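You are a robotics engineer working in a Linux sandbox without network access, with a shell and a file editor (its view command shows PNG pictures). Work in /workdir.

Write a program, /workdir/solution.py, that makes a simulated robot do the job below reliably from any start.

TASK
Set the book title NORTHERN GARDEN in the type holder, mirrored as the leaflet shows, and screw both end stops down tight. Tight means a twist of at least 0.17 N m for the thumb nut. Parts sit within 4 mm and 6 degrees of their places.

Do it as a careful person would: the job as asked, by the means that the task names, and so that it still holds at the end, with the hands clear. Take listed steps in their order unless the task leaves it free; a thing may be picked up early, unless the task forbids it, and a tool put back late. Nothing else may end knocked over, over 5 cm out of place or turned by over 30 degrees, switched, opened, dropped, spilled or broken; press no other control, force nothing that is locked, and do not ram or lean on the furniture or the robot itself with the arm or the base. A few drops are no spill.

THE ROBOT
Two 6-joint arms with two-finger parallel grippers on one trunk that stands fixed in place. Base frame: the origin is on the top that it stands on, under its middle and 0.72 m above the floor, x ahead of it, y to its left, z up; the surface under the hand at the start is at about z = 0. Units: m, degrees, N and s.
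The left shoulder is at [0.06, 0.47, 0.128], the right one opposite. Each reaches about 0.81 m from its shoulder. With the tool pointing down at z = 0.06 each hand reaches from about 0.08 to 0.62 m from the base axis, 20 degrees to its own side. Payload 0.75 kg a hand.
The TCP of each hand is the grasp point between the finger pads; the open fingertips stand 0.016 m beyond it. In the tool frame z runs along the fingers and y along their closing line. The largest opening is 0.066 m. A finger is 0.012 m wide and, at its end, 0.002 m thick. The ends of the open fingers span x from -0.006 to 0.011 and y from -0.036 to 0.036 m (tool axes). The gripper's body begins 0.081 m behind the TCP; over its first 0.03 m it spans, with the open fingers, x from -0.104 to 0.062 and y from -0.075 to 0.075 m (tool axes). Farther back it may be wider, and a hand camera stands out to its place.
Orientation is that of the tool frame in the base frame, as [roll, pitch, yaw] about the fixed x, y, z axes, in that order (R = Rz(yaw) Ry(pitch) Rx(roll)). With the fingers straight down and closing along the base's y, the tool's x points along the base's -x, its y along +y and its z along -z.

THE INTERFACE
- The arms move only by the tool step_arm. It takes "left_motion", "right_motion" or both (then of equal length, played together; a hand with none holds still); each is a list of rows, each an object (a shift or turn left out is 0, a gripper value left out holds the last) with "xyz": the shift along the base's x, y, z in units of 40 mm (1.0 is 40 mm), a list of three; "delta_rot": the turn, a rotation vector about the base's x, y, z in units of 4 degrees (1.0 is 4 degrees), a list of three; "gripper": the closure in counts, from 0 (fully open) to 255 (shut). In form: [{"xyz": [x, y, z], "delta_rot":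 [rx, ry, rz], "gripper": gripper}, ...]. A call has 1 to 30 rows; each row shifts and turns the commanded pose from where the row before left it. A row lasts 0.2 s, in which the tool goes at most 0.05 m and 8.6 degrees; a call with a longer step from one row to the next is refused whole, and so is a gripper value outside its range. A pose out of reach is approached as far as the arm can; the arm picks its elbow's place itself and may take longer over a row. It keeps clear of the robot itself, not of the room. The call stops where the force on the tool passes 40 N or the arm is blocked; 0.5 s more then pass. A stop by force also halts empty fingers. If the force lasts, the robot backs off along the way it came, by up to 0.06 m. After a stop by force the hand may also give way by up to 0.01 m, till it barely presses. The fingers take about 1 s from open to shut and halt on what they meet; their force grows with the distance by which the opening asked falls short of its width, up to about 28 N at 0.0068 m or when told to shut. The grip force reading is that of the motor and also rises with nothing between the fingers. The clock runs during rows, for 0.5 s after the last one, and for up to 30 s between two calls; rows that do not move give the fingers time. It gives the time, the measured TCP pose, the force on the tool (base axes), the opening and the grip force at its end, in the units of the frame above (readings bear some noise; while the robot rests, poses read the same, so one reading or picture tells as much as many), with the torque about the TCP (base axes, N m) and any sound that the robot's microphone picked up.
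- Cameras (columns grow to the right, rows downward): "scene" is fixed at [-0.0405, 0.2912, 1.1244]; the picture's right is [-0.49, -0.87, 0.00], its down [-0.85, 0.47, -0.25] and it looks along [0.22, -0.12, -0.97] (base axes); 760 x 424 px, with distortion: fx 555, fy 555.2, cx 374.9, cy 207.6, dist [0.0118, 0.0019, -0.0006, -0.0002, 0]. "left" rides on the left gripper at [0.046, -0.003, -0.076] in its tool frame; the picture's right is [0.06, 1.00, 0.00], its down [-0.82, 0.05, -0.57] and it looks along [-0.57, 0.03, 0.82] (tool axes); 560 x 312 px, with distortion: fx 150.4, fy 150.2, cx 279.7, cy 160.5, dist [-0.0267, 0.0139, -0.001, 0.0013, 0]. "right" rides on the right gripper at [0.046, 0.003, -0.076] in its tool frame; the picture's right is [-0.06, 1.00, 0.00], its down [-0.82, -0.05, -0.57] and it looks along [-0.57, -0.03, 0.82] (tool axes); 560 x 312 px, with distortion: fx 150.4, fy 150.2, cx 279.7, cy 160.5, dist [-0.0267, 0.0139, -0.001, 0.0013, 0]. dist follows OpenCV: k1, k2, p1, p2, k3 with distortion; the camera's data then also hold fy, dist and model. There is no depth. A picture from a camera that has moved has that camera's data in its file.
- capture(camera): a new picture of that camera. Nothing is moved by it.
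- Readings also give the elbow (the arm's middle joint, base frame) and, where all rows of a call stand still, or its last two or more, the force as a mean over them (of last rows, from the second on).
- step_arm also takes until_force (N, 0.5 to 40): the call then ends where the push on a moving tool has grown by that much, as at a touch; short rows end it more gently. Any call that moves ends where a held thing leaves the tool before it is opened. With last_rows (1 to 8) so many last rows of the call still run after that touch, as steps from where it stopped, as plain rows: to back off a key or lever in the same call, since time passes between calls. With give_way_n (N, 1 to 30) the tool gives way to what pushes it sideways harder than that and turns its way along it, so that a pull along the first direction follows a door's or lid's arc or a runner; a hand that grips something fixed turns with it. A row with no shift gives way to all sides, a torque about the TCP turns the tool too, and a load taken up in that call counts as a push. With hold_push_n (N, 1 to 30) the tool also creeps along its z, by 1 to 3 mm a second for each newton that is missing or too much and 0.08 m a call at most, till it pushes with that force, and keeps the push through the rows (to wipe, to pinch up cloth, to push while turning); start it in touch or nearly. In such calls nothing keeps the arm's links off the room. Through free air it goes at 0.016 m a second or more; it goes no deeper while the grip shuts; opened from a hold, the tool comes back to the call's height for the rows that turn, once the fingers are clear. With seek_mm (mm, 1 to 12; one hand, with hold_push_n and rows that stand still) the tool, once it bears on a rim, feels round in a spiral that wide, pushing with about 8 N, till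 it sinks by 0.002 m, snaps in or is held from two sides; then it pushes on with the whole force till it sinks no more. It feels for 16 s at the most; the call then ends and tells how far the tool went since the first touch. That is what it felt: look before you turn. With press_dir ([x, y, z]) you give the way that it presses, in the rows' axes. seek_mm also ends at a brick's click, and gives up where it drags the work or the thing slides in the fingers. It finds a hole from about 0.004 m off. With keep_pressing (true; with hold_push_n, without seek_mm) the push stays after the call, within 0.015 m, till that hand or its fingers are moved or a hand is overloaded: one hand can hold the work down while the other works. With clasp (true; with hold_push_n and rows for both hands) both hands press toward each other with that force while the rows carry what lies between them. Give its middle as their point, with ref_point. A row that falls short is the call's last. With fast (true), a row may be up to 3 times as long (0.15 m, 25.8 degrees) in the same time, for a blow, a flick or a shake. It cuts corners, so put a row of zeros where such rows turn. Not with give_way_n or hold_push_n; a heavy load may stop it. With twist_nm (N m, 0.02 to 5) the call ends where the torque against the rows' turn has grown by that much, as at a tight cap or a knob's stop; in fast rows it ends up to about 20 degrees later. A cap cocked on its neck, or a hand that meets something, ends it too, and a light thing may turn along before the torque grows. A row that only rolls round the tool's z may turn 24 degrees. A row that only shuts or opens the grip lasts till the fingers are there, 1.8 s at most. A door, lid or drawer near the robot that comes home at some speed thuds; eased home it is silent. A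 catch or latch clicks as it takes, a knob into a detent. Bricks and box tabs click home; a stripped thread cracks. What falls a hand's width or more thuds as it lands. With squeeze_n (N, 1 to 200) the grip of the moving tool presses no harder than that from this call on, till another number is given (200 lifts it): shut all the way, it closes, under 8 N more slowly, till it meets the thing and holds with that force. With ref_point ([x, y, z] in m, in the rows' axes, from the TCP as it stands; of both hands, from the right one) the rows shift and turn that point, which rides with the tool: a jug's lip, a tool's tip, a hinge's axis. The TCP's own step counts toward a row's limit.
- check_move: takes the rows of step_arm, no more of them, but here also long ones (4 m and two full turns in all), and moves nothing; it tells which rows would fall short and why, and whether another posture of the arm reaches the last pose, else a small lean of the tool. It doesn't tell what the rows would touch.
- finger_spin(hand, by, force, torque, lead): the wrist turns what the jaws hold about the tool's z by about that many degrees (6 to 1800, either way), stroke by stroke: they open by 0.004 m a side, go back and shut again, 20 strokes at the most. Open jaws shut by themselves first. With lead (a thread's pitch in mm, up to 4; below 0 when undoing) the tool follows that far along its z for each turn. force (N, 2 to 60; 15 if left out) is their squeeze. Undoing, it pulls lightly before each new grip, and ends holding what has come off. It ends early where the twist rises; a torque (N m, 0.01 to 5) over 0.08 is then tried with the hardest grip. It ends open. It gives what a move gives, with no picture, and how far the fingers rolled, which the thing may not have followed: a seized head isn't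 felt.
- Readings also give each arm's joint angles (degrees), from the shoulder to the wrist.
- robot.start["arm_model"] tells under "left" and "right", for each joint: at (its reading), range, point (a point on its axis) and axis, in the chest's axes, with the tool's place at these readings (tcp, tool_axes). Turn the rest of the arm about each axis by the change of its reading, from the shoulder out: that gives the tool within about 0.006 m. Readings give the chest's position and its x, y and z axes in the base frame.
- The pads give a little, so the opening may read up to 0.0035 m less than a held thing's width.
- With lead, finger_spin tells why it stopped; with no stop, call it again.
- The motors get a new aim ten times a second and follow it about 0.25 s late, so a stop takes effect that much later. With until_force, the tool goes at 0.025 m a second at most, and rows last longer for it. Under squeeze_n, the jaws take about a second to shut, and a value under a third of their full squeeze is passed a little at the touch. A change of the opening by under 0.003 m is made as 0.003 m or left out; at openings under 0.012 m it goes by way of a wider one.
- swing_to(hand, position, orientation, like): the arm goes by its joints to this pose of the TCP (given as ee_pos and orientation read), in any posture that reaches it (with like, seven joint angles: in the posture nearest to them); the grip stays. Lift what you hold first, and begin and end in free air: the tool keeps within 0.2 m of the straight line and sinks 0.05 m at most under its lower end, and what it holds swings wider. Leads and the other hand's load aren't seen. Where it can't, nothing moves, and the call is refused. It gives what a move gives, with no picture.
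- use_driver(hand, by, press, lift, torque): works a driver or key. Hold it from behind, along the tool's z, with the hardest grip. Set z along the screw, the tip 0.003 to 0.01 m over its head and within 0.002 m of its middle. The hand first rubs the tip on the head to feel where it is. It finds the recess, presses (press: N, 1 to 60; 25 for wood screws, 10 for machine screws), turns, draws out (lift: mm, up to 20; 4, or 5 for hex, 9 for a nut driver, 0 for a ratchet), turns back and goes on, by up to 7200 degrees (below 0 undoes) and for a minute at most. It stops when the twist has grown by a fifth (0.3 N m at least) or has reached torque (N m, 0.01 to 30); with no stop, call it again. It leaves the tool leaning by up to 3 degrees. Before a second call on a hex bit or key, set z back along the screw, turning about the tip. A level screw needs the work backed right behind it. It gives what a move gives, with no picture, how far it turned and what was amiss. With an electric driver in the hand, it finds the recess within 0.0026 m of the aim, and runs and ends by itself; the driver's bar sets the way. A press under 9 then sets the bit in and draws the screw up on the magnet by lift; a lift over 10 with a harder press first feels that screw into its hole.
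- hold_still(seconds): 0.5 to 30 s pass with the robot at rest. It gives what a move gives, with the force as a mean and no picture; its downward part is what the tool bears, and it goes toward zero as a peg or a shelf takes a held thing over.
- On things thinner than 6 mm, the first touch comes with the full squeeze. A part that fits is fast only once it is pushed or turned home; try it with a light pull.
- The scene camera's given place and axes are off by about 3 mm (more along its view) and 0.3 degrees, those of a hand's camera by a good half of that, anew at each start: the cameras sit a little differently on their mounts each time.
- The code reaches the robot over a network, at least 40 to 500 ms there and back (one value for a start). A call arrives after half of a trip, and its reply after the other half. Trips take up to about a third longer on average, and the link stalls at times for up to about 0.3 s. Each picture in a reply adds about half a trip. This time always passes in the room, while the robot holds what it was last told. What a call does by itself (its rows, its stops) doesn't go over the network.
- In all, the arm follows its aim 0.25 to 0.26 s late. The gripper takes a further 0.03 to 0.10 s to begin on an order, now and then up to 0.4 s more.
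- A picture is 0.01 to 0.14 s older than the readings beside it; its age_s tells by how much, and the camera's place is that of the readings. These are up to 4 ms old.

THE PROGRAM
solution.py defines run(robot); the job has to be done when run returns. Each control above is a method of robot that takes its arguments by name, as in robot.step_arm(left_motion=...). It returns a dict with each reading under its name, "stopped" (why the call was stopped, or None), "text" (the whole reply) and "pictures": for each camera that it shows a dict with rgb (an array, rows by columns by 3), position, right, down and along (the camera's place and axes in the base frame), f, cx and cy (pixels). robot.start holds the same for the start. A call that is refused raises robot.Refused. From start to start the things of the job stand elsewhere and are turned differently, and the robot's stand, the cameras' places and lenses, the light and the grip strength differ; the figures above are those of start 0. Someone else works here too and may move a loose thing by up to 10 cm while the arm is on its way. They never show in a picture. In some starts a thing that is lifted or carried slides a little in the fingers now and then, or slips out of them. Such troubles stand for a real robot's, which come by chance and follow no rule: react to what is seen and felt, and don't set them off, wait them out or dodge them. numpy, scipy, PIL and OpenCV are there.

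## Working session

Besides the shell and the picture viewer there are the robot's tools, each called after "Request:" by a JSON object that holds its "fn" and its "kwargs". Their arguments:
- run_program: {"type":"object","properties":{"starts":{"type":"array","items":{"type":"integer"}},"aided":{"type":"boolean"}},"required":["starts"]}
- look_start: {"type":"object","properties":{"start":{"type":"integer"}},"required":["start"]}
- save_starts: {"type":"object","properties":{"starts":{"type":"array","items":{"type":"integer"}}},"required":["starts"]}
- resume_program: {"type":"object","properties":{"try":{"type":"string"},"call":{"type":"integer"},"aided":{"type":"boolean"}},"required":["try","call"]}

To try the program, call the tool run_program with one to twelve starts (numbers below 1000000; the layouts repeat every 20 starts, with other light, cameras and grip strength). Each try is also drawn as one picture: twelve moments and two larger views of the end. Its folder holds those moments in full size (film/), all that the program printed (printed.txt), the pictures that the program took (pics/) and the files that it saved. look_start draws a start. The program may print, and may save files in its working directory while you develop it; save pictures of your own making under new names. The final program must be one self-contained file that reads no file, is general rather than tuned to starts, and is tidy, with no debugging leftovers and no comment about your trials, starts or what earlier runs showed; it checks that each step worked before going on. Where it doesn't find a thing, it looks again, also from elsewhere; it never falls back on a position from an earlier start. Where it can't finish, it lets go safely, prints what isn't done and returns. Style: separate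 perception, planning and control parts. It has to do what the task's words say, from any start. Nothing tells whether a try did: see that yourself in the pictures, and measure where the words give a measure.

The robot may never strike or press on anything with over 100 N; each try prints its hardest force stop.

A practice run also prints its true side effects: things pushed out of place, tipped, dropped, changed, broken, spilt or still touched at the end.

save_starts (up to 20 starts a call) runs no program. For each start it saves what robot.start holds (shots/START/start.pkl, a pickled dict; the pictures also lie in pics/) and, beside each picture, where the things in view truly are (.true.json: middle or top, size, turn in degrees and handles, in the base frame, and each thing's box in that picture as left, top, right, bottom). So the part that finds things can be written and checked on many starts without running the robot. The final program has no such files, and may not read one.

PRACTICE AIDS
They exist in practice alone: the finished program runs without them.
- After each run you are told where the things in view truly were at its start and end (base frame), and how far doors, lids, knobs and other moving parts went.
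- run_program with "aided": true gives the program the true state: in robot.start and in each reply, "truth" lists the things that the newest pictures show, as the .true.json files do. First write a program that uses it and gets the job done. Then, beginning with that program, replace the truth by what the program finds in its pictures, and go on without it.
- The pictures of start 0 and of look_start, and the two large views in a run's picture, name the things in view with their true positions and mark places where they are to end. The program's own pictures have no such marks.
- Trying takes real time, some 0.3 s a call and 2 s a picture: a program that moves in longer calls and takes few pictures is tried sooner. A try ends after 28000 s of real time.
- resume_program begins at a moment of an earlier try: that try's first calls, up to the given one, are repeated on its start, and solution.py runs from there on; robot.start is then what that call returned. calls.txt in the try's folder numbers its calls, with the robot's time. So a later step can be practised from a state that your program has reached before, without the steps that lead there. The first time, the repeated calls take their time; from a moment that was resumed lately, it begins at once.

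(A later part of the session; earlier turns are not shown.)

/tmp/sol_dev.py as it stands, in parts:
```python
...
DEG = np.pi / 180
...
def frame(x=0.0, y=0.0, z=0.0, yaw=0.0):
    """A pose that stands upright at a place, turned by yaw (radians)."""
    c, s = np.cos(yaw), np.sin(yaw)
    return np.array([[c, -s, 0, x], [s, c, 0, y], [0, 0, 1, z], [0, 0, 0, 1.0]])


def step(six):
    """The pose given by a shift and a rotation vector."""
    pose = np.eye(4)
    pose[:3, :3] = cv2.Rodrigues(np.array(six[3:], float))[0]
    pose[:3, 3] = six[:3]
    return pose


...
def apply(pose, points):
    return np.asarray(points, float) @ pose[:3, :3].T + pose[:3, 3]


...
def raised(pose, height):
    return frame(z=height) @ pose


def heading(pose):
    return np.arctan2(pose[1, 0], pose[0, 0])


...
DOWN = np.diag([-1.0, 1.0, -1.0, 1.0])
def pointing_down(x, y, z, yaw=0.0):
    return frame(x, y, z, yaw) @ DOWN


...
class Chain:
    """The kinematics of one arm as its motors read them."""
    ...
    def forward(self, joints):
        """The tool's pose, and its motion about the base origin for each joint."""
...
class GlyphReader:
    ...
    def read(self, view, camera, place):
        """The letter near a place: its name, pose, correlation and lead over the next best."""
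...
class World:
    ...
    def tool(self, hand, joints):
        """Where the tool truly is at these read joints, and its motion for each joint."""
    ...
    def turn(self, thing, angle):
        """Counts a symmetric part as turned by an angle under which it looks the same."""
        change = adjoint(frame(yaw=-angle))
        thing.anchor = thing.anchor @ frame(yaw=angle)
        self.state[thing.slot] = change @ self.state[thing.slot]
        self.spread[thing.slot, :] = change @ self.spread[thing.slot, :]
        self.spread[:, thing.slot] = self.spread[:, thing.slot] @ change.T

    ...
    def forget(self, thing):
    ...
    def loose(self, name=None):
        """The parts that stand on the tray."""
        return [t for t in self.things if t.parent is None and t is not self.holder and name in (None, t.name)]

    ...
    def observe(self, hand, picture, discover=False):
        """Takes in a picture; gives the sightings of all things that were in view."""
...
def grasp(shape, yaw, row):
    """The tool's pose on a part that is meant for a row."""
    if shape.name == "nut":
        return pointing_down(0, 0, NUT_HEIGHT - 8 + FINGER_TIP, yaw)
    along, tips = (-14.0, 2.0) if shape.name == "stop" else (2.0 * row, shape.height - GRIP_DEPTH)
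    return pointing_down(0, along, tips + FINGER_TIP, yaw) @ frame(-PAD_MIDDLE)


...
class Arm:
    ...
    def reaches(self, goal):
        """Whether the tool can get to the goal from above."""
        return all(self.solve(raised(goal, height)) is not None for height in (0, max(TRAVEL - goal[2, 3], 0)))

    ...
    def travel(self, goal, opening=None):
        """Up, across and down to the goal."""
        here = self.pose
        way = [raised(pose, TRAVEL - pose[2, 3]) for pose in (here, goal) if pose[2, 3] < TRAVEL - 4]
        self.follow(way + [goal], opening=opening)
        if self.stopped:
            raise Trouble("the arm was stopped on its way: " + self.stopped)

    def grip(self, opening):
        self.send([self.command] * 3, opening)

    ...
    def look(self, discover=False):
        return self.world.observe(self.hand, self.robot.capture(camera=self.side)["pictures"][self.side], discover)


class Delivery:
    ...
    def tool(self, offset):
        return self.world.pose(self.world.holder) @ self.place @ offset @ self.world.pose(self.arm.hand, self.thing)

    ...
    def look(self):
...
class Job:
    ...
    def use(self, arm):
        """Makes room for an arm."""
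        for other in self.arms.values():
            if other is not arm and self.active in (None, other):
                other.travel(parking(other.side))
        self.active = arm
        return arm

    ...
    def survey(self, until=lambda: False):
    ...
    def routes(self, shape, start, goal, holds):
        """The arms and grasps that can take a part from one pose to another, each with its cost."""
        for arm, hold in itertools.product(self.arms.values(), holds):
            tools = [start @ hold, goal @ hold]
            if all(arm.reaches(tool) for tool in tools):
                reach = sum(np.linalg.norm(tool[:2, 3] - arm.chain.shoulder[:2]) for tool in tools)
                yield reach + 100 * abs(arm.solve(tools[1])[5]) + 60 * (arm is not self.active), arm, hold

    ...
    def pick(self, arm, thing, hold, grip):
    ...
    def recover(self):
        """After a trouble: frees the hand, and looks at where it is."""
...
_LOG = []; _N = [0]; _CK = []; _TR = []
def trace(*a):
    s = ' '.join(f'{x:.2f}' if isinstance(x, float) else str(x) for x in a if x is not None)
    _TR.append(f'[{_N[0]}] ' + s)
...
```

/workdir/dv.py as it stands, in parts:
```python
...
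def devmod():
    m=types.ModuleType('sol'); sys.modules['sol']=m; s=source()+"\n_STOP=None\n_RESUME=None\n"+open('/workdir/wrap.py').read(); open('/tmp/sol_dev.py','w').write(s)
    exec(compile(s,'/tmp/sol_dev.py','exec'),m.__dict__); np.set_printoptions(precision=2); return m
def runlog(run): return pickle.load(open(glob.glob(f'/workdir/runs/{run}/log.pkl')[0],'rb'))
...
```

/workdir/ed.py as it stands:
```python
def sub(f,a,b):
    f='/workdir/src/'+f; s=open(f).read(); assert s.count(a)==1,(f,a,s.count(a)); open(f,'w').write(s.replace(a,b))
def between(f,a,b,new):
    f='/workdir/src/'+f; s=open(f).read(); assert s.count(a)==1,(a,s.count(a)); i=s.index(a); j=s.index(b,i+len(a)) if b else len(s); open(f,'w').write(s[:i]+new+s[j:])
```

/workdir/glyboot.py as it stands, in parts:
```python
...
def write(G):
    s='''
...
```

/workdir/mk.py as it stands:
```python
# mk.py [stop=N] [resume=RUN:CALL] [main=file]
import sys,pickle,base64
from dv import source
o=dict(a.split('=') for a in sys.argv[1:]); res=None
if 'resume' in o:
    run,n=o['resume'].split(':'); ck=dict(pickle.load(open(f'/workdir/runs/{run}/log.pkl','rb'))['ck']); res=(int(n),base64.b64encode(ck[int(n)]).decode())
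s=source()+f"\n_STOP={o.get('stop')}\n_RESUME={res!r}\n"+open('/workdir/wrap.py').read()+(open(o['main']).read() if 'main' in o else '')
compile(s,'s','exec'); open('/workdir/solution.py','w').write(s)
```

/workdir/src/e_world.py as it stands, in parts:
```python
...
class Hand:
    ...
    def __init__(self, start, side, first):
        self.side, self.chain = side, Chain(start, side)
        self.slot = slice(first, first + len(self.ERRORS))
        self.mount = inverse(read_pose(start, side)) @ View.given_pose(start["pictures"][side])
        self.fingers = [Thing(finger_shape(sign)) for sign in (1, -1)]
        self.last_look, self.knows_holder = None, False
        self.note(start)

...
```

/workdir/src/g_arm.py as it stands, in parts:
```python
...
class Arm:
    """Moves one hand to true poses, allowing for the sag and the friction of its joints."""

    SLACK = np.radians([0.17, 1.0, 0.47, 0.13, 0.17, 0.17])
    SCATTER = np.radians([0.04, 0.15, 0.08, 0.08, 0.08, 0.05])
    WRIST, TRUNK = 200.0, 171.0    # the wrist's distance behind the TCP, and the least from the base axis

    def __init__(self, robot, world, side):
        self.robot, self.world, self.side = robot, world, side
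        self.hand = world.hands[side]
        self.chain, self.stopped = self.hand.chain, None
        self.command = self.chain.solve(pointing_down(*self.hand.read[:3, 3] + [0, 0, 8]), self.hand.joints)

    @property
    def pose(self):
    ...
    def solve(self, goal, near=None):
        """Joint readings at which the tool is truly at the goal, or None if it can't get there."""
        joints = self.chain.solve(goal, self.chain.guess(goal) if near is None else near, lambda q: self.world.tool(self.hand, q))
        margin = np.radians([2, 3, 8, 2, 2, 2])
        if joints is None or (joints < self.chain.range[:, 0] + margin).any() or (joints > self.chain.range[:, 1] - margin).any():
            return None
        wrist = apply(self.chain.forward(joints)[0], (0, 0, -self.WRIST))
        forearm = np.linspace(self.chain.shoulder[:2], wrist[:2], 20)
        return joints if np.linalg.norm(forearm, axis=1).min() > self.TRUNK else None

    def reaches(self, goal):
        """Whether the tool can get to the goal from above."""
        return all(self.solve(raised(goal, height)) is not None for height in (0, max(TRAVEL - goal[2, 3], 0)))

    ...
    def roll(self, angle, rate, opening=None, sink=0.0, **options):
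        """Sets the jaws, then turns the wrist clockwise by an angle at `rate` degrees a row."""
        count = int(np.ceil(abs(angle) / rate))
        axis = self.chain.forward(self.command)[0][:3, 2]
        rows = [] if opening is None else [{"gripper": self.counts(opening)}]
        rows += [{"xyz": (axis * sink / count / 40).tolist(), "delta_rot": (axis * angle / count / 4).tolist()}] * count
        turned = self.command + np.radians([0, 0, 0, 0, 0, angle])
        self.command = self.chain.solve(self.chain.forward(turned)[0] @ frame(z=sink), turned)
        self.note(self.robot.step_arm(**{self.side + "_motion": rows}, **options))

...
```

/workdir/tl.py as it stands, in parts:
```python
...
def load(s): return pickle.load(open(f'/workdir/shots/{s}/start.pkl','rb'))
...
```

```bash
cd /workdir; cat > /tmp/e1.py <<'E'
from ed import *
sub('g_arm.py',"turned = self.command + np.radians([0, 0, 0, 0, 0, angle])","turned = self.command + np.radians([0, 0, 0, 0, 0, angle * np.sign(self.chain.axes[5] @ self.chain.tool[:3, 2])])")
sub('g_arm.py',"    WRIST, TRUNK = 200.0, 171.0    # the wrist's distance behind the TCP, and the least from the base axis\n","    SWING = 76.0 * DEG    # the arm keeps this far from swinging into the trunk\n")
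between('g_arm.py',"        wrist = apply(self.chain.forward(joints)[0], (0, 0, -self.WRIST))","\n    def reaches","        return joints if joints[0] < self.SWING else None\n")
E
PYTHONPATH=. python3 /tmp/e1.py; grep -n "checkpoint\|---" runs/018_start27/trace.txt | tail -12; python3 -c "
from dv import *
S=devmod(); L=runlog('018_start27'); 
for s in S.SIDES:
    c=S.Chain(L['start'],s); print(c.axes, c.tool[:3,2], np.degrees(c.range).T, c.points)
"
```

```text
176:[340] ---   left [244.3 196.3]
186:[364] checkpoint
187:[364] --- stop left [331.3 105.4]
199:[383] checkpoint
200:[383] --- stop right [330.5  35.3]
212:[408] checkpoint
213:[408] --- relay nut right [329.5 -44.9] [302.  -4.]
215:[421] --- nut left [302.7  -3.3]
222:[441] checkpoint 790.30
1024:[1518] checkpoint 1870.40
1026:[1518] checkpoint 1870.40
1028:[1518] checkpoint 1870.40
[[ 0.    0.   -1.  ]
 [ 0.77  0.63  0.  ]
 [ 0.77  0.63  0.  ]
 [-0.63  0.77 -0.05]
 [ 0.77  0.63  0.  ]
 [ 0.01 -0.01  1.  ]] [-0.01  0.01 -1.  ] [[-175. -104.    2. -175. -105. -175.]
 [ 175.   70.  178.  175.  126.  175.]] [[ 60.  469.8  79.9]
 [ 60.  469.8 127.9]
 [131.9 381.9 411.9]
 [258.3 227.2 421.3]
 [321.5 149.9 426. ]
 [320.8 151.  321.3]]
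[[ 0.    0.    1.  ]
 [-0.79  0.61  0.  ]
 [-0.79  0.61  0.  ]
 [ 0.61  0.79  0.11]
 [-0.79  0.61  0.  ]
 [-0.01 -0.01 -1.  ]] [-0.01 -0.01 -1.  ] [[-175. -104.    2. -175. -105. -175.]
 [ 175.   70.  178.  175.  126.  175.]] [[  60.  -470.2   79.9]
 [  60.  -470.2  127.9]
 [ 154.6 -347.7  391.7]
 [ 276.1 -190.4  414.2]
 [ 336.8 -111.8  425.4]
 [ 335.9 -112.8  320.6]]
```

```bash
cd /workdir; python3 mk.py resume=018_start27:408
```

```text
(no output)
```

Request:
{"fn": "resume_program", "kwargs": {"try": "018_start27", "call": 408}}

```text
start 27: the program ran to its end; ended at 1186 s after 242 calls; force stops 0; side effects: none; picture: runs/019_start27/film.png
truly, at the start (base frame, m): type holder middle [0.22, 0.015, 0.024], turned -90.0 degrees; brass letter middle [0.175, 0.2, 0.02], turned -90.0 degrees; brass letter middle [0.175, -0.22, 0.02], turned -90.0 degrees; brass letter middle [0.175, 0.35, 0.02], turned -90.0 degrees; brass letter middle [0.175, -0.17, 0.02], turned -90.0 degrees; brass letter middle [0.175, -0.32, 0.02], turned -90.0 degrees; brass letter middle [0.305, 0.25, 0.02], turned -90.0 degrees; brass letter middle [0.24, 0.3, 0.02], turned -90.0 degrees; brass letter middle [0.24, 0.35, 0.02], turned -90.0 degrees; blank spacer middle [0.24, 0.2, 0.018], turned -90.0 degrees; brass letter middle [0.175, -0.27, 0.02], turned -90.0 degrees; brass letter middle [0.305, 0.2, 0.02], turned -90.0 degrees; brass letter middle [0.305, -0.22, 0.02], turned -90.0 degrees; brass letter middle [0.24, -0.17, 0.02], turned -90.0 degrees; brass letter middle [0.24, -0.27, 0.02], turned -90.0 degrees; brass letter middle [0.24, -0.32, 0.02], turned -90.0 degrees
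truly, at the end (base frame, m): type holder middle [0.215, 0.012, 0.024], turned -90.0 degrees; brass letter middle [0.195, 0.056, 0.043], turned -90.0 degrees; brass letter middle [0.235, -0.03, 0.043], turned -90.0 degrees; brass letter middle [0.236, -0.012, 0.043], turned -90.0 degrees; brass letter middle [0.236, 0.004, 0.043], turned -90.0 degrees; brass letter middle [0.236, 0.021, 0.043], turned -90.0 degrees; brass letter middle [0.195, 0.039, 0.043], turned -90.0 degrees; brass letter middle [0.236, 0.054, 0.043], turned -91.0 degrees; brass letter middle [0.236, 0.072, 0.043], turned -91.0 degrees; blank spacer middle [0.195, -0.047, 0.041], turned -90.0 degrees; brass letter middle [0.195, -0.03, 0.043], turned -90.0 degrees; brass letter middle [0.195, -0.012, 0.043], turned -90.0 degrees; brass letter middle [0.195, 0.006, 0.043], turned -90.0 degrees; brass letter middle [0.195, 0.023, 0.043], turned -90.0 degrees; brass letter middle [0.236, 0.037, 0.043], turned -90.0 degrees; brass letter middle [0.235, -0.048, 0.043], turned -90.0 degrees
```

```bash
cd /workdir; cut -c1-170 runs/019_start27/trace.txt; cat runs/019_start27/printed.txt | tail -5
```

```text
[408] checkpoint 0
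[408] --- relay nut right [329.5 -44.9] [302.  -4.]
[413]   grasp [-0.9  0.4 -0.2  0.  -0.3 -0.1]
[421] --- nut left [302.2  -3.3]
[429]   grasp [0.5 0.3 0.6 0.3 0.7 0. ]
[432]   look ho0.54 nu0.96 [-0.7  1.6 -0.7 -0.1  0.6  0.5]
[435]   look ho0.67 nu0.96 [-0.6  1.6 -0.9 -0.1  0.6  0.5]
[443]   aimed [0.4 0.9 7.7 0.6 0.1 0.2] [ 1.2 -0.1 -0.1]
[444]   pushed [-0.7  0.1  1.4  0.1  0.3 -0. ] [ 0.6 -2.3  2.1]
[445]   pushed [-1.2 -0.2 -1.4  0.1  0.3 -0.1] [ 0.  -0.7 11.8]
[447] checkpoint 796.20
[449]   nut [ 20.4 112.   22.9] 0.94 0.77 [223.6  12.9]
[452]     0 [ 1.4 -1.1  0.8 -0.9  0.3] [-0.2 -0.9 -0.1] 0.02 23.40
[455]     1 [-0.1 -0.6 -0.4 -0.6  0.4] [ 0.6 -3.2 -0.9] 0.09 23.40
[458]     2 [ 0.6 -0.4 -0.1 -0.9  0.3] [ 1.4  0.1 -4.7] 0.10 23.80
[460]   nut [ 20.4 111.9  22.1] 0.90 0.75 [223.5  13.3]
[461]     3 [ 2.2 -0.9  0.4 -0.9  0.4] [ 0.  -1.3  0. ] 0.03 23.80
[464]     4 [ 1.1 -0.9  0.3 -1.   0.5] [-0.9 -2.9 -2.6] 0.06 23.40
[467]     5 [ 0.6 -0.2  0.5 -1.2  0.3] [ 1.4 -1.1 -2.9] 0.03 23.80
[469]   nut [ 20.4 111.8  21.1] 0.92 0.75 [223.   13.8]
[470]     6 [ 0.8 -0.7  1.  -1.2  0.3] [ 2.3 -2.7 -0.2] 0.03 23.40
[475]     7 [ 1.6 -0.8 -0.1 -1.   0.5] [ 0.  -1.1 -0.9] 0.02 23.40
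[478]     8 [ 1.  -0.5  1.1 -1.4  0.3] [ 0.3 -3.1 -4.2] 0.05 23.80
[480]   nut [ 20.4 111.8  20.1] 0.91 0.75 [223.  14.]
[484]     9 [ 1.3 -0.4 -0.3 -0.   2. ] [ 3.5 -5.3  1.3] 0.07 23.40
[486]     10 [ 0.6 -0.6 -0.5  0.2  1.9] [ 3.8 -4.9  2.5] 0.09 23.40
[489]     11 [ 1.  -0.6 -0.3  0.3  1.8] [-0.7 -1.3 -0.1] 0.06 23.80
[491]   nut [ 20.4 111.7  19.6] 0.93 0.71 [223.   14.2]
[492]     12 [ 0.6 -0.8  0.2  0.5  1.8] [ 0.1 -0.9  2.8] 0.10 23.10
[494]     13 [ 0.2 -1.1  0.5  0.6  1.7] [-0.3 -1.2  5.2] 0.09 23.40
[496]     14 [ 0.5 -1.   0.7  0.6  1.7] [-0.7 -1.6  4.3] 0.07 23.80
[498]   nut [ 20.4 111.6  18.9] 0.90 0.74 [222.9  14.3]
[501]     15 [ 1.7 -1.2  0.9 -0.5  1.2] [-1.7  1.6  0.6] 0.04 23.10
[506]     16 [ 0.7 -0.5 -1.2 -0.2  1.3] [ 3.2 -3.3  0.4] 0.06 23.40
[508]     17 [ 0.9  0.1 -1.  -0.2  1.2] [ 0.8 -2.7  0.5] 0.05 23.80
[510]   nut [ 20.4 111.6  18.1] 0.88 0.72 [222.3  14.9]
[511]     18 [ 0.2 -1.1 -1.   0.1  0.9] [ 2.4 -3.8  2.1] 0.07 23.40
[513]     19 [ 0.4 -1.  -1.1  0.1  0.7] [ 1.1 -4.1 -0.1] 0.05 23.40
[519]     20 [ 1.5 -0.9 -0.3 -0.9  1.1] [ 1.4 -4.2  0.3] 0.13 23.80
[521]   nut [ 20.4 111.6  17.3] 0.89 0.74 [222.2  14.8]
[522]     21 [-0.2  1.  -0.3 -0.1 -0.8] [-0.1  1.3  0.1] -0.18 23.40 the torque grew by the amount asked; the
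[525]     twist 0.28 0.21 0.14
[528]     twist 0.27 0.25 0.19
[531]     twist 0.29 0.26 0.25
[534]     twist 0.37 0.33 0.29
[536] checkpoint 966.40
[536] --- nut right [329.6 -99.9]
[542]   grasp [ 0.5 -0.8 -0.8  0.   0.2  0.2]
[545]   look ho0.79 nu0.90 [-0.2  1.  -0.2 -0.3  1.2  0.3]
[548]   look ho0.78 nu0.91 [-0.   1.1 -0.5 -0.6  1.   0.2]
[555]   aimed [ 0.   0.4  7.7  0.4 -0.4  0.3] [-0.5  0.1 -1.2]
[556]   pushed [ 1.3  0.4  1.9  0.1 -0.1 -0. ] [-1.  -1.   1.1]
[557]   pushed [ 0.8  0.3 -0.1  0.   0.  -0. ] [ 0.6  0.9 13.1]
[559] checkpoint 1005.90
[561]   nut [ -20.3 -112.8   24.8] 0.89 0.53 [220.8  13.7]
[564]     0 [-1.9 -0.3  0.6 -0.4  0.5] [1.7 5.3 1. ] 0.05 23.10
[566]     1 [-1.8 -0.5  1.1 -0.4  0.6] [ 0.7  0.6 -1.3] 0.08 23.40
[572]     2 [-0.4 -0.4  1.8 -0.2  1.1] [ 0.3 -2.9 -0.2] 0.09 23.80
[574]   nut [ -20.2 -113.1   23.5] 0.86 0.48 [220.5  13.3]
[578]     3 [-2.  -0.1 -0.9 -1.   0.6] [ 0.3  0.1 -0.8] 0.06 23.10
[580]     4 [-1.8 -0.2 -0.8 -1.   0.8] [0.8 2.5 0.1] 0.03 23.40
[582]     5 [-1.1 -0.2 -0.3 -1.1  0.8] [-0.4  0.3  0.3] 0.02 23.80
[584]   nut [ -20.2 -113.1   22.9] 0.87 0.55 [219.8  13.2]
[585]     6 [-1.1  0.  -0.1 -1.1  0.8] [ 0.  -0.8 -2.5] 0.02 23.40
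[589]     7 [-0.9  0.   0.6 -0.9  0.8] [-0.2 -0.3 -5.2] 0.01 23.40
[592]     8 [-2.7 -0.3 -0.4 -1.   0.5] [ 1.   3.3 -2.5] 0.02 23.80
[594]   nut [ -20.1 -113.1   21.8] 0.90 0.54 [219.4  12.6]
[596]     9 [-1.5  0.1 -0.2 -1.7  0.5] [-0.5 -1.4 -1.9] 0.07 23.40
[598]     10 [-1.5 -0.1  0.9 -1.6  0.4] [0.1 2.3 0.2] 0.01 23.40
[601]     11 [-1.4 -0.   0.4 -1.3  0.8] [ 1.9  5.5 -3.4] 0.00 23.80
[603]   nut [ -19.9 -113.1   20.8] 0.87 0.53 [218.4  11.9]
[605]     12 [-2.1  0.6  0.2 -1.6  0.2] [-0.1  0.7 -6.7] 0.07 23.10
[607]     13 [-2.2  0.6 -0.  -1.4  0.1] [ 0.2  2.7 -4.6] 0.04 23.40
[609]     14 [-3.6  0.4 -0.1 -1.3 -0.1] [-0.9  2.2 -7. ] 0.03 23.40
[611]   nut [ -19.9 -113.1   20. ] 0.85 0.57 [218.   10.3]
[612]     15 [-0.8  0.5  0.2 -1.4 -0.3] [-0.5 -0.2 -7.7] 0.10 23.80
[617]     16 [-1.3  0.5 -1.2 -1.3  0.5] [-0.4  0.9 -0.8] 0.05 23.10
[623]     17 [-1.5  0.2  0.2 -1.8  0.3] [ 2.1  8.4 -0.2] 0.07 23.40
[625]   nut [ -19.8 -113.2   19.1] 0.80 0.50 [217.5   9.5]
[627]     18 [-0.5  0.3  0.4 -2.2  0.2] [ 1.9  3.1 -7.4] 0.05 23.80
[629]     19 [-0.1  0.1  0.8 -2.2  0.2] [ 1.2  0.4 -5. ] 0.04 23.80
[631]     20 [-0.3  0.   1.3 -2.1  0.1] [ 0.2  1.9 -1.4] 0.04 23.10
[633]   nut [ -19.8 -113.2   18.5] 0.79 0.53 [216.9   9.1]
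[636]     21 [ 0.4  1.   0.1 -1.2 -0. ] [-1.7 -2.1 -0.4] -0.17 23.40  the torque grew by the amount asked; th
[637]     twist 0.20
[640]     twist 0.30 0.25 0.22
[643]     twist 0.31 0.31 0.16
[646]     twist 0.38 0.30 0.27
```

View /workdir/runs/019_start27/film.png

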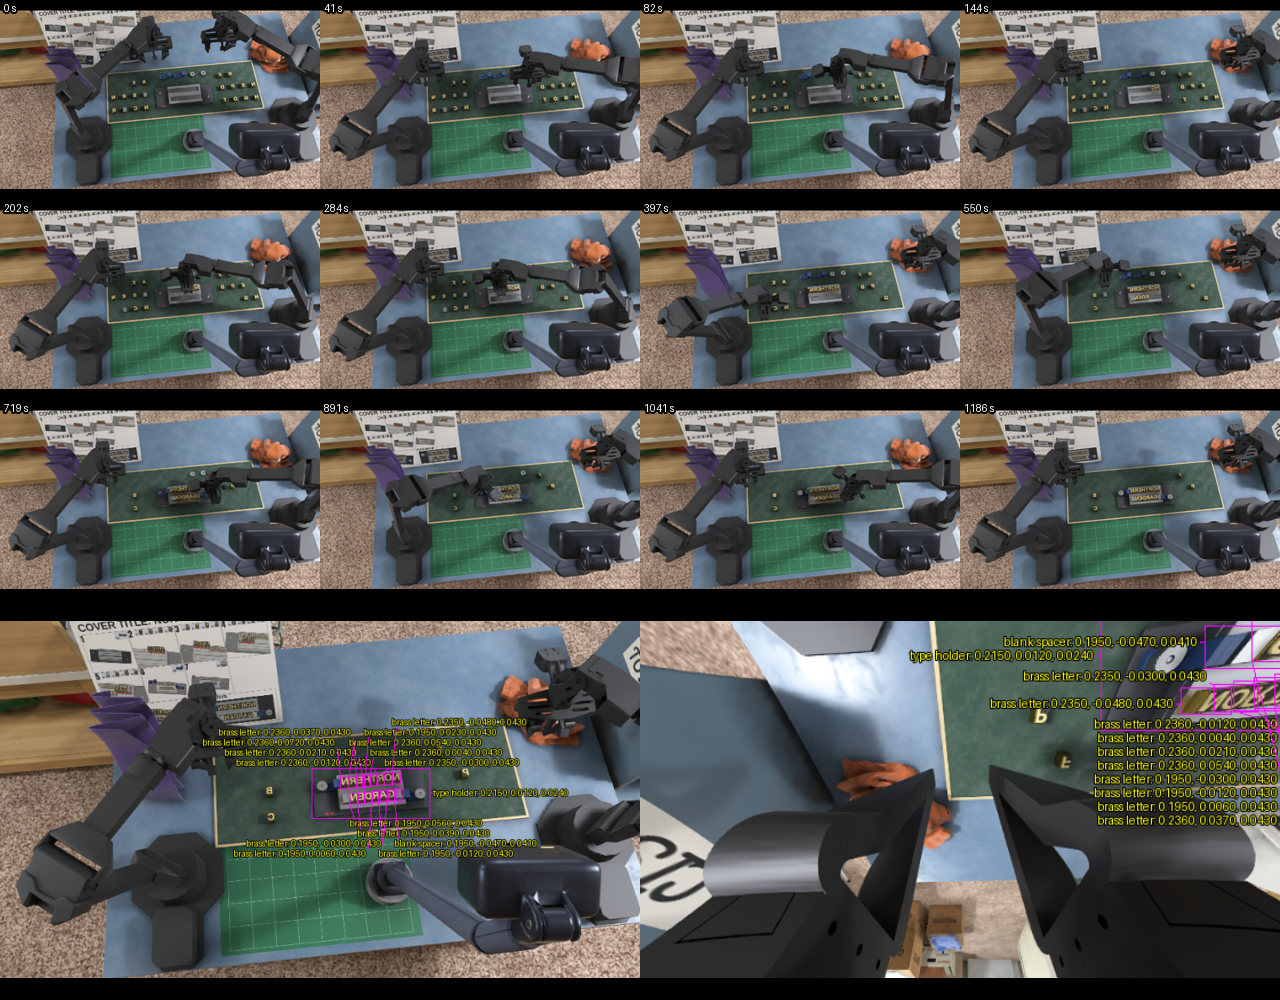

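```bash
cd /workdir; cat > m3.py <<'E'

def _ring(job, place, tag):
    w = job.world; got = 0
    arms = sorted(job.arms.values(), key=lambda a: np.linalg.norm(a.chain.shoulder[:2] - place[:2]))
    arm = job.use(arms[0])
    for az in (np.arange(-150, 180, 60) + (-60 if arm.side == 'left' else 60) + 180) * DEG:
        p = place[:2] + 72 * np.array([np.cos(az), np.sin(az)])
        pose = pointing_down(*p, max(84, place[2] + 52), az + np.pi)
        if arm.reaches(pose) and p[0] < 375:
            try:
                arm.travel(pose, opening=66)
            except Trouble as t:
                trace('ring', t); continue
            arm.look(); trace('RING', tag, place)
def _main(job, robot):
    w = job.world; rng = np.random.default_rng(int(abs(robot.start['time']) * 10 + w.state[0] * 1e6) % 100000)
    if w.holder is None: job.survey()
    kinds = ['N', 'E', ' ', 'R', 'stop', 'O', 'nut', 'G', 'T', 'stop', 'D', 'A']
    done = []
    for k, name in enumerate(kinds):
        try:
            ts = [t for t in w.loose(name) if t.seen > 1]
            if not ts: continue
            t = ts[rng.integers(len(ts))]; start = w.pose(t)
            if name == 'nut': w.turn(t, -heading(start)); start = w.pose(t)
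            opts = list(job.routes(t.shape, start, start, [grasp(t.shape, y * DEG, 1) for y in (90, -90)]))
            if not opts: continue
            _, arm, hold = min(opts, key=lambda o: o[0]); job.pick(job.use(arm), t, hold, t.shape.grip)
            for _ in range(100):
                s = rng.random(); p = start[:3, 3] * (1 - s) + s * w.pose(w.holder)[:3, 3] + rng.normal(0, 15, 3); p[2] = 115
                goal = frame(*p) @ frame(*-arm.pose[:3, 3]) @ arm.pose @ step([0, 0, 0, rng.uniform(-25, 25) * DEG, rng.uniform(-30, 45) * DEG, rng.uniform(-30, 30) * DEG])
                if arm.reaches(goal): break
            arm.travel(goal); arm.grip(66); w.forget(t); trace('DROP', k, repr(name), p)
            arm.travel(pointing_down(*p[:2], 135, heading(goal @ DOWN)) if arm.reaches(pointing_down(*p[:2], 135, heading(goal @ DOWN))) else raised(goal, 20))
            r = robot.capture(camera=arm.side); w.observe(arm.hand, r['pictures'][arm.side]); trace('FIRST', k)
            tr = r.get('truth', []) + robot.capture(camera='scene').get('truth', [])
            if k == 0: trace(tr)
            _LOG[-1]['drop'] = (k, name, p)
            _ring(job, np.r_[p[:2], 20], k)
        except Trouble as t:
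            trace('TROUBLE', k, t); job.recover()
E
grep -n checkpoint runs/018_start21/trace.txt | head -2; python3 mk.py main=m3.py; cat shots/0/*left*.true.json 2>/dev/null | head -c 1500; ls shots/0 shots/0/*
```

```text
1:[42] checkpoint
12:[58] checkpoint
shots/0/start.pkl

shots/0:
pics
start.pkl

shots/0/pics:
000_left.json
000_left.png
000_left.true.json
000_right.json
000_right.png
000_right.true.json
000_scene.json
000_scene.png
000_scene.true.json
```

```bash
cd /workdir; python3 -c "
import json
d=json.load(open('shots/0/pics/000_scene.true.json')); print(len(d)); 
for x in (d if isinstance(d,list) else d.items()): print(x)
" | cut -c1-250
```

```text
2
('time_s', 0.0)
('things', [{'name': 'type holder', 'centre': [0.22, 0.015, 0.024], 'size': [0.27, 0.1, 0.032], 'yaw': -90.0, 'tilt': 0, 'foot_top_z': [0.008, 0.04], 'box': [362, 123, 496, 222]}, {'name': 'brass letter', 'centre': [0.175, 0.2, 0.02], 'size': [0.018,
```

```bash
cd /workdir; python3 -c "
import json
d=json.load(open('shots/0/pics/000_scene.true.json'))['things']; print(len(d))
for x in d: print(x)
" | cut -c1-250; grep -n "TROUBLE\|checkpoint" runs/018_start2{2,4}/trace.txt | grep -A1 TROUBLE | head; for s in 29 30; do grep -A1 TROUBLE runs/018_start$s/trace.txt | head -2; done; ls runs/018_start22; tail -5 runs/018_start22/printed.txt
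```

```text
16
{'name': 'type holder', 'centre': [0.22, 0.015, 0.024], 'size': [0.27, 0.1, 0.032], 'yaw': -90.0, 'tilt': 0, 'foot_top_z': [0.008, 0.04], 'box': [362, 123, 496, 222]}
{'name': 'brass letter', 'centre': [0.175, 0.2, 0.02], 'size': [0.018, 0.021, 0.023], 'yaw': -90.0, 'tilt': 0, 'foot_top_z': [0.008, 0.031], 'box': [356, 224, 368, 239]}
{'name': 'brass letter', 'centre': [0.175, -0.22, 0.02], 'size': [0.019, 0.021, 0.023], 'yaw': -90.0, 'tilt': 0, 'foot_top_z': [0.008, 0.031], 'box': [527, 129, 543, 144]}
{'name': 'brass letter', 'centre': [0.175, 0.35, 0.02], 'size': [0.017, 0.021, 0.023], 'yaw': -90.0, 'tilt': 0, 'foot_top_z': [0.008, 0.031], 'box': [290, 260, 303, 274]}
{'name': 'brass letter', 'centre': [0.175, -0.17, 0.02], 'size': [0.016, 0.021, 0.023], 'yaw': -90.0, 'tilt': 0, 'foot_top_z': [0.008, 0.031], 'box': [508, 140, 523, 155]}
{'name': 'brass letter', 'centre': [0.175, -0.32, 0.02], 'size': [0.017, 0.021, 0.023], 'yaw': -90.0, 'tilt': 0, 'foot_top_z': [0.008, 0.031], 'box': [566, 108, 582, 123]}
{'name': 'brass letter', 'centre': [0.305, 0.25, 0.02], 'size': [0.015, 0.021, 0.023], 'yaw': -90.0, 'tilt': 0, 'foot_top_z': [0.008, 0.031], 'box': [305, 182, 316, 196]}
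{'name': 'brass letter', 'centre': [0.24, 0.3, 0.02], 'size': [0.017, 0.021, 0.023], 'yaw': -90.0, 'tilt': 0, 'foot_top_z': [0.008, 0.031], 'box': [297, 220, 311, 235]}
{'name': 'brass letter', 'centre': [0.24, 0.35, 0.02], 'size': [0.018, 0.021, 0.023], 'yaw': -90.0, 'tilt': 0, 'foot_top_z': [0.008, 0.031], 'box': [275, 231, 288, 246]}
{'name': 'blank spacer', 'centre': [0.24, 0.2, 0.018], 'size': [0.016, 0.021, 0.02], 'yaw': -90.0, 'tilt': 0, 'foot_top_z': [0.008, 0.028], 'box': [341, 197, 353, 212]}
{'name': 'brass letter', 'centre': [0.175, -0.27, 0.02], 'size': [0.018, 0.021, 0.023], 'yaw': -90.0, 'tilt': 0, 'foot_top_z': [0.008, 0.031], 'box': [547, 118, 562, 133]}
{'name': 'brass letter', 'centre': [0.305, 0.2, 0.02], 'size': [0.019, 0.021, 0.023], 'yaw': -90.0, 'tilt': 0, 'foot_top_z': [0.008, 0.031], 'box': [325, 170, 339, 185]}
{'name': 'brass letter', 'centre': [0.305, -0.22, 0.02], 'size': [0.017, 0.021, 0.023], 'yaw': -90.0, 'tilt': 0, 'foot_top_z': [0.008, 0.031], 'box': [495, 80, 509, 95]}
{'name': 'brass letter', 'centre': [0.24, -0.17, 0.02], 'size': [0.018, 0.021, 0.023], 'yaw': -90.0, 'tilt': 0, 'foot_top_z': [0.008, 0.031], 'box': [492, 114, 506, 130]}
{'name': 'brass letter', 'centre': [0.24, -0.27, 0.02], 'size': [0.015, 0.021, 0.023], 'yaw': -90.0, 'tilt': 0, 'foot_top_z': [0.008, 0.031], 'box': [532, 94, 545, 109]}
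{'name': 'brass letter', 'centre': [0.24, -0.32, 0.02], 'size': [0.018, 0.021, 0.023], 'yaw': -90.0, 'tilt': 0, 'foot_top_z': [0.008, 0.031], 'box': [550, 83, 565, 99]}
runs/018_start22/trace.txt:116:[228] TROUBLE sort 3 of the near row the arm was stopped on its way: stopped in row 8 (left hand): the held thing left the tool; the commanded pose is now the measured one
runs/018_start22/trace.txt:117:[228] checkpoint 427.90
runs/018_start22/trace.txt:118:[264] TROUBLE sort 3 of the near row the part is not to be found
runs/018_start22/trace.txt:119:[264] checkpoint
runs/018_start22/trace.txt:120:[300] TROUBLE sort 3 of the near row the part is not to be found
runs/018_start22/trace.txt:121:[300] checkpoint
runs/018_start22/trace.txt:122:[336] TROUBLE sort 3 of the near row the part is not to be found
runs/018_start24/trace.txt:1:[36] checkpoint
runs/018_start24/trace.txt:4:[42] TROUBLE sort 1 of the far row the arm was stopped on its way: stopped in row 5 (right hand): the held thing left the tool; the commanded pose is now the measured one
runs/018_start24/trace.txt:5:[42] checkpoint 96.50
[210] TROUBLE sort 3 of the near row the arm was stopped on its way: stopped in row 5 (left hand): the held thing left the tool; the commanded pose is now the measured one
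[210] checkpoint 402.30
[42] TROUBLE sort 1 of the far row the arm was stopped on its way: stopped in row 7 (right hand): the held thing left the tool; the commanded pose is now the measured one
[42] checkpoint 90.20
calls.txt
film
film.png
log.pkl
pics
printed.txt
solution.py
trace.txt
TROUBLE sort 3 of the near row the arm was stopped on its way: stopped in row 8 (left hand): the held thing left the tool; the commanded pose is now the measured one
TROUBLE sort 3 of the near row the part is not to be found
TROUBLE sort 3 of the near row the part is not to be found
TROUBLE sort 3 of the near row the part is not to be found
Not done: sort 3 of the near row
```

```bash
cd /workdir; python3 - <<'E'
s=open('m3.py').read()
s=s.replace("""            if k == 0: trace(tr)
""","""            new = [x for x in tr if x['name'] != 'type holder' and min(np.linalg.norm(np.subtract(x['centre'], c)) for c in seen) > 0.006]
            seen += [x['centre'] for x in tr]; trace('TRUE', [(x['centre'], x['yaw'], x['tilt'], x['foot_top_z']) for x in new])
            if new: p = 1000 * np.array(min(new, key=lambda x: np.linalg.norm(np.array(x['centre'][:2]) * 1000 - p[:2]))['centre'])
            else: p[2] = 20
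""").replace("_ring(job, np.r_[p[:2], 20], k)","_ring(job, p, k)").replace("    done = []\n","    seen = [x['centre'] for x in robot.start['truth']]\n")
open('m3.py','w').write(s)
E
python3 mk.py main=m3.py
```

```text
(no output)
```

Request:
{"fn": "run_program", "kwargs": {"starts": [1,2,3,4,5,6], "aided": true}}

```text
start 1: the program ran to its end; ended at 708 s after 304 calls; force stops 0; side effects: none; picture: runs/020_start1/film.png
truly, at the start (base frame, m): type holder middle [0.22, 0.015, 0.024], turned -90.0 degrees; brass letter middle [0.175, 0.2, 0.02], turned -90.0 degrees; brass letter middle [0.175, -0.22, 0.02], turned -90.0 degrees; brass letter middle [0.175, 0.35, 0.02], turned -90.0 degrees; brass letter middle [0.175, -0.17, 0.02], turned -90.0 degrees; brass letter middle [0.175, -0.32, 0.02], turned -90.0 degrees; brass letter middle [0.305, 0.25, 0.02], turned -90.0 degrees; brass letter middle [0.24, 0.3, 0.02], turned -90.0 degrees; brass letter middle [0.24, 0.35, 0.02], turned -90.0 degrees; blank spacer middle [0.24, 0.2, 0.018], turned -90.0 degrees; brass letter middle [0.175, -0.27, 0.02], turned -90.0 degrees; brass letter middle [0.305, 0.2, 0.02], turned -90.0 degrees; brass letter middle [0.305, -0.22, 0.02], turned -90.0 degrees; brass letter middle [0.24, -0.17, 0.02], turned -90.0 degrees; brass letter middle [0.24, -0.27, 0.02], turned -90.0 degrees; brass letter middle [0.24, -0.32, 0.02], turned -90.0 degrees
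truly, at the end (base frame, m): type holder middle [0.22, 0.015, 0.024], turned -90.0 degrees; brass letter middle [0.175, 0.2, 0.02], turned -90.0 degrees; brass letter middle [0.238, -0.086, 0.027], turned 9.0 degrees; brass letter middle [0.175, 0.35, 0.02], turned -90.0 degrees; brass letter middle [0.201, -0.033, 0.043], turned -180.0 degrees; brass letter middle [0.175, -0.32, 0.02], turned -90.0 degrees; brass letter middle [0.305, 0.25, 0.02], turned -90.0 degrees; brass letter middle [0.221, 0.178, 0.02], turned 103.0 degrees; brass letter middle [0.24, 0.35, 0.02], turned -90.0 degrees; blank spacer middle [0.241, 0.201, 0.018], turned -92.0 degrees; brass letter middle [0.254, -0.189, 0.02], turned 8.0 degrees; brass letter middle [0.321, 0.195, 0.017], turned 67.0 degrees; brass letter middle [0.305, -0.22, 0.02], turned -90.0 degrees; brass letter middle [0.203, -0.082, 0.028], turned -114.0 degrees; brass letter middle [0.258, -0.15, 0.019], turned -155.0 degrees; brass letter middle [0.275, -0.266, 0.02], turned -77.0 degrees

start 2: the program ran to its end; ended at 567 s after 284 calls; force stops 0; side effects: none; picture: runs/020_start2/film.png
truly, at the start (base frame, m): type holder middle [0.22, 0.015, 0.024], turned -90.0 degrees; brass letter middle [0.175, 0.2, 0.02], turned -90.0 degrees; brass letter middle [0.175, -0.22, 0.02], turned -90.0 degrees; brass letter middle [0.175, 0.35, 0.02], turned -90.0 degrees; brass letter middle [0.175, -0.17, 0.02], turned -90.0 degrees; brass letter middle [0.175, -0.32, 0.02], turned -90.0 degrees; brass letter middle [0.305, 0.25, 0.02], turned -90.0 degrees; brass letter middle [0.24, 0.3, 0.02], turned -90.0 degrees; brass letter middle [0.24, 0.35, 0.02], turned -90.0 degrees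; blank spacer middle [0.24, 0.2, 0.018], turned -90.0 degrees; brass letter middle [0.175, -0.27, 0.02], turned -90.0 degrees; brass letter middle [0.305, 0.2, 0.02], turned -90.0 degrees; brass letter middle [0.305, -0.22, 0.02], turned -90.0 degrees; brass letter middle [0.24, -0.17, 0.02], turned -90.0 degrees; brass letter middle [0.24, -0.27, 0.02], turned -90.0 degrees; brass letter middle [0.24, -0.32, 0.02], turned -90.0 degrees
truly, at the end (base frame, m): type holder middle [0.22, 0.015, 0.024], turned -90.0 degrees; brass letter middle [0.175, 0.2, 0.02], turned -90.0 degrees; brass letter middle [0.126, -0.084, 0.02], turned -85.0 degrees; brass letter middle [0.175, 0.35, 0.02], turned -90.0 degrees; brass letter middle [0.4, -0.01, 0.011], turned -165.0 degrees; brass letter middle [0.175, -0.32, 0.02], turned -90.0 degrees; brass letter middle [0.305, 0.25, 0.02], turned -90.0 degrees; brass letter middle [0.225, 0.196, 0.02], turned -128.0 degrees; brass letter middle [0.24, 0.35, 0.02], turned -90.0 degrees; blank spacer middle [0.242, 0.207, 0.018], turned -111.0 degrees; brass letter middle [0.203, -0.189, 0.017], turned -156.0 degrees; brass letter middle [0.321, 0.208, 0.017], turned 64.0 degrees; brass letter middle [0.305, -0.22, 0.02], turned -90.0 degrees; brass letter middle [0.209, -0.162, 0.02], turned -142.0 degrees; brass letter middle [0.279, -0.164, 0.02], turned 145.0 degrees; brass letter middle [0.323, -0.281, 0.02], turned 89.0 degrees

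start 3: the program ran to its end; ended at 650 s after 295 calls; force stops 0; side effects: none; picture: runs/020_start3/film.png
truly, at the start (base frame, m): type holder middle [0.22, 0.015, 0.024], turned -90.0 degrees; brass letter middle [0.175, 0.2, 0.02], turned -90.0 degrees; brass letter middle [0.175, -0.22, 0.02], turned -90.0 degrees; brass letter middle [0.175, 0.35, 0.02], turned -90.0 degrees; brass letter middle [0.175, -0.17, 0.02], turned -90.0 degrees; brass letter middle [0.175, -0.32, 0.02], turned -90.0 degrees; brass letter middle [0.305, 0.25, 0.02], turned -90.0 degrees; brass letter middle [0.24, 0.3, 0.02], turned -90.0 degrees; brass letter middle [0.24, 0.35, 0.02], turned -90.0 degrees; blank spacer middle [0.24, 0.2, 0.018], turned -90.0 degrees; brass letter middle [0.175, -0.27, 0.02], turned -90.0 degrees; brass letter middle [0.305, 0.2, 0.02], turned -90.0 degrees; brass letter middle [0.305, -0.22, 0.02], turned -90.0 degrees; brass letter middle [0.24, -0.17, 0.02], turned -90.0 degrees; brass letter middle [0.24, -0.27, 0.02], turned -90.0 degrees; brass letter middle [0.24, -0.32, 0.02], turned -90.0 degrees
truly, at the end (base frame, m): type holder middle [0.22, 0.015, 0.024], turned -90.0 degrees; brass letter middle [0.175, 0.2, 0.02], turned -90.0 degrees; brass letter middle [0.213, -0.079, 0.028], turned 10.0 degrees; brass letter middle [0.175, 0.35, 0.02], turned -90.0 degrees; brass letter middle [0.213, -0.116, 0.025], turned -88.0 degrees; brass letter middle [0.175, -0.32, 0.02], turned -90.0 degrees; brass letter middle [0.305, 0.25, 0.02], turned -90.0 degrees; brass letter middle [0.234, 0.208, 0.016], turned -161.0 degrees; brass letter middle [0.24, 0.35, 0.02], turned -90.0 degrees; blank spacer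 middle [0.247, 0.226, 0.018], turned -130.0 degrees; brass letter middle [0.24, -0.19, 0.02], turned -9.0 degrees; brass letter middle [0.32, 0.205, 0.017], turned -9.0 degrees; brass letter middle [0.305, -0.22, 0.02], turned -90.0 degrees; brass letter middle [0.234, -0.158, 0.019], turned 164.0 degrees; brass letter middle [0.271, -0.155, 0.019], turned -16.0 degrees; brass letter middle [0.3, -0.256, 0.017], turned -149.0 degrees

start 4: the program ran to its end; ended at 603 s after 280 calls; force stops 0; side effects: none; picture: runs/020_start4/film.png
truly, at the start (base frame, m): type holder middle [0.22, 0.015, 0.024], turned -90.0 degrees; brass letter middle [0.175, 0.2, 0.02], turned -90.0 degrees; brass letter middle [0.175, -0.22, 0.02], turned -90.0 degrees; brass letter middle [0.175, 0.35, 0.02], turned -90.0 degrees; brass letter middle [0.175, -0.17, 0.02], turned -90.0 degrees; brass letter middle [0.175, -0.32, 0.02], turned -90.0 degrees; brass letter middle [0.305, 0.25, 0.02], turned -90.0 degrees; brass letter middle [0.24, 0.3, 0.02], turned -90.0 degrees; brass letter middle [0.24, 0.35, 0.02], turned -90.0 degrees; blank spacer middle [0.24, 0.2, 0.018], turned -90.0 degrees; brass letter middle [0.175, -0.27, 0.02], turned -90.0 degrees; brass letter middle [0.305, 0.2, 0.02], turned -90.0 degrees; brass letter middle [0.305, -0.22, 0.02], turned -90.0 degrees; brass letter middle [0.24, -0.17, 0.02], turned -90.0 degrees; brass letter middle [0.24, -0.27, 0.02], turned -90.0 degrees; brass letter middle [0.24, -0.32, 0.02], turned -90.0 degrees
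truly, at the end (base frame, m): type holder middle [0.22, 0.015, 0.024], turned -90.0 degrees; brass letter middle [0.175, 0.2, 0.02], turned -90.0 degrees; brass letter middle [0.068, -0.125, 0.01], turned 77.0 degrees; brass letter middle [0.175, 0.35, 0.02], turned -90.0 degrees; brass letter middle [0.2, -0.117, 0.025], turned -97.0 degrees; brass letter middle [0.174, -0.322, 0.02], turned -94.0 degrees; brass letter middle [0.305, 0.25, 0.02], turned -90.0 degrees; brass letter middle [0.24, 0.3, 0.02], turned -90.0 degrees; brass letter middle [0.24, 0.35, 0.02], turned -90.0 degrees; blank spacer middle [0.293, 0.177, 0.018], turned 76.0 degrees; brass letter middle [0.199, -0.205, 0.017], turned -158.0 degrees; brass letter middle [0.321, 0.201, 0.017], turned -110.0 degrees; brass letter middle [0.239, -0.149, 0.016], turned -153.0 degrees; brass letter middle [0.233, -0.086, 0.029], turned -123.0 degrees; brass letter middle [0.176, -0.301, 0.016], turned -155.0 degrees; brass letter middle [0.295, -0.246, 0.019], turned 33.0 degrees

start 5: the program ran to its end; ended at 491 s after 233 calls; force stops 0; side effects: none; picture: runs/020_start5/film.png
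truly, at the start (base frame, m): type holder middle [0.22, 0.015, 0.024], turned -90.0 degrees; brass letter middle [0.175, 0.2, 0.02], turned -90.0 degrees; brass letter middle [0.175, -0.22, 0.02], turned -90.0 degrees; brass letter middle [0.175, 0.35, 0.02], turned -90.0 degrees; brass letter middle [0.175, -0.17, 0.02], turned -90.0 degrees; brass letter middle [0.175, -0.32, 0.02], turned -90.0 degrees; brass letter middle [0.305, 0.25, 0.02], turned -90.0 degrees; brass letter middle [0.24, 0.3, 0.02], turned -90.0 degrees; brass letter middle [0.24, 0.35, 0.02], turned -90.0 degrees; blank spacer middle [0.24, 0.2, 0.018], turned -90.0 degrees; brass letter middle [0.175, -0.27, 0.02], turned -90.0 degrees; brass letter middle [0.305, 0.2, 0.02], turned -90.0 degrees; brass letter middle [0.305, -0.22, 0.02], turned -90.0 degrees; brass letter middle [0.24, -0.17, 0.02], turned -90.0 degrees; brass letter middle [0.24, -0.27, 0.02], turned -90.0 degrees; brass letter middle [0.24, -0.32, 0.02], turned -90.0 degrees
truly, at the end (base frame, m): type holder middle [0.22, 0.015, 0.024], turned -90.0 degrees; brass letter middle [0.175, 0.2, 0.02], turned -90.0 degrees; brass letter middle [0.198, -0.058, 0.045], turned -3.0 degrees; brass letter middle [0.202, -0.117, 0.025], turned -95.0 degrees; brass letter middle [0.175, -0.32, 0.02], turned -90.0 degrees; brass letter middle [0.088, 0.14, 0.008], turned 11.0 degrees; brass letter middle [0.135, 0.151, 0.016], turned -4.0 degrees; brass letter middle [0.24, 0.35, 0.02], turned -90.0 degrees; blank spacer middle [0.24, 0.2, 0.018], turned -90.0 degrees; brass letter middle [0.244, -0.212, 0.042], turned -44.0 degrees; brass letter middle [0.305, 0.2, 0.02], turned -90.0 degrees; brass letter middle [0.305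, -0.22, 0.02], turned -90.0 degrees; brass letter middle [0.24, -0.17, 0.02], turned -90.0 degrees; brass letter middle [0.232, -0.299, 0.016], turned -25.0 degrees; brass letter middle [0.248, -0.262, 0.017], turned -25.0 degrees; blank spacer middle [0.157, 0.216, 0.019], turned -46.0 degrees
rec) if '_main' in globals() else job.run())
     ~~~~~^^^^^^^^^^
  File "solution.py", line 1733, in _main
    trace('TROUBLE', k, t); job.recover()
                            ~~~~~~~~~~~^^
  File "solution.py", line 1450, in recover
    arm.follow([raised(arm.pose, max(TRAVEL - arm.pose[2, 3], 0))], speed=8)
    ~~~~~~~~~~^^^^^^^^^^^^^^^^^^^^^^^^^^^^^^^^^^^^^^^^^^^^^^^^^^^^^^^^^^^^^^
  File "solution.py", line 1151, in follow
    path = self.route(poses, speed)
  File "solution.py", line 1135, in route
    raise Trouble("a place is out of reach")
<run_path>.Trouble: a place is out of reach

start 6: the program ran to its end; ended at 602 s after 277 calls; force stops 0; side effects: none; picture: runs/020_start6/film.png
truly, at the start (base frame, m): type holder middle [0.22, 0.015, 0.024], turned -90.0 degrees; brass letter middle [0.175, 0.2, 0.02], turned -90.0 degrees; brass letter middle [0.175, -0.22, 0.02], turned -90.0 degrees; brass letter middle [0.175, 0.35, 0.02], turned -90.0 degrees; brass letter middle [0.175, -0.17, 0.02], turned -90.0 degrees; brass letter middle [0.175, -0.32, 0.02], turned -90.0 degrees; brass letter middle [0.305, 0.25, 0.02], turned -90.0 degrees; brass letter middle [0.24, 0.3, 0.02], turned -90.0 degrees; brass letter middle [0.24, 0.35, 0.02], turned -90.0 degrees; blank spacer middle [0.24, 0.2, 0.018], turned -90.0 degrees; brass letter middle [0.175, -0.27, 0.02], turned -90.0 degrees; brass letter middle [0.305, 0.2, 0.02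], turned -90.0 degrees; brass letter middle [0.305, -0.22, 0.02], turned -90.0 degrees; brass letter middle [0.24, -0.17, 0.02], turned -90.0 degrees; brass letter middle [0.24, -0.27, 0.02], turned -90.0 degrees; brass letter middle [0.24, -0.32, 0.02], turned -90.0 degrees
truly, at the end (base frame, m): type holder middle [0.22, 0.015, 0.024], turned -90.0 degrees; brass letter middle [0.147, 0.21, 0.02], turned -91.0 degrees; brass letter middle [0.296, -0.031, 0.018], turned 24.0 degrees; brass letter middle [0.175, 0.35, 0.02], turned -90.0 degrees; brass letter middle [0.204, -0.118, 0.025], turned -90.0 degrees; brass letter middle [0.175, -0.32, 0.02], turned -90.0 degrees; brass letter middle [0.13, 0.158, 0.016], turned 162.0 degrees; brass letter middle [0.144, 0.098, 0.016], turned 17.0 degrees; brass letter middle [0.24, 0.35, 0.02], turned -90.0 degrees; blank spacer middle [0.24, 0.2, 0.018], turned -90.0 degrees; brass letter middle [0.206, -0.202, 0.017], turned -153.0 degrees; brass letter middle [0.323, 0.202, 0.017], turned -26.0 degrees; brass letter middle [0.305, -0.22, 0.02], turned -90.0 degrees; brass letter middle [0.259, -0.1, 0.026], turned -131.0 degrees; brass letter middle [0.23, -0.301, 0.016], turned -26.0 degrees; brass letter middle [0.251, -0.268, 0.017], turned -19.0 degrees
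```

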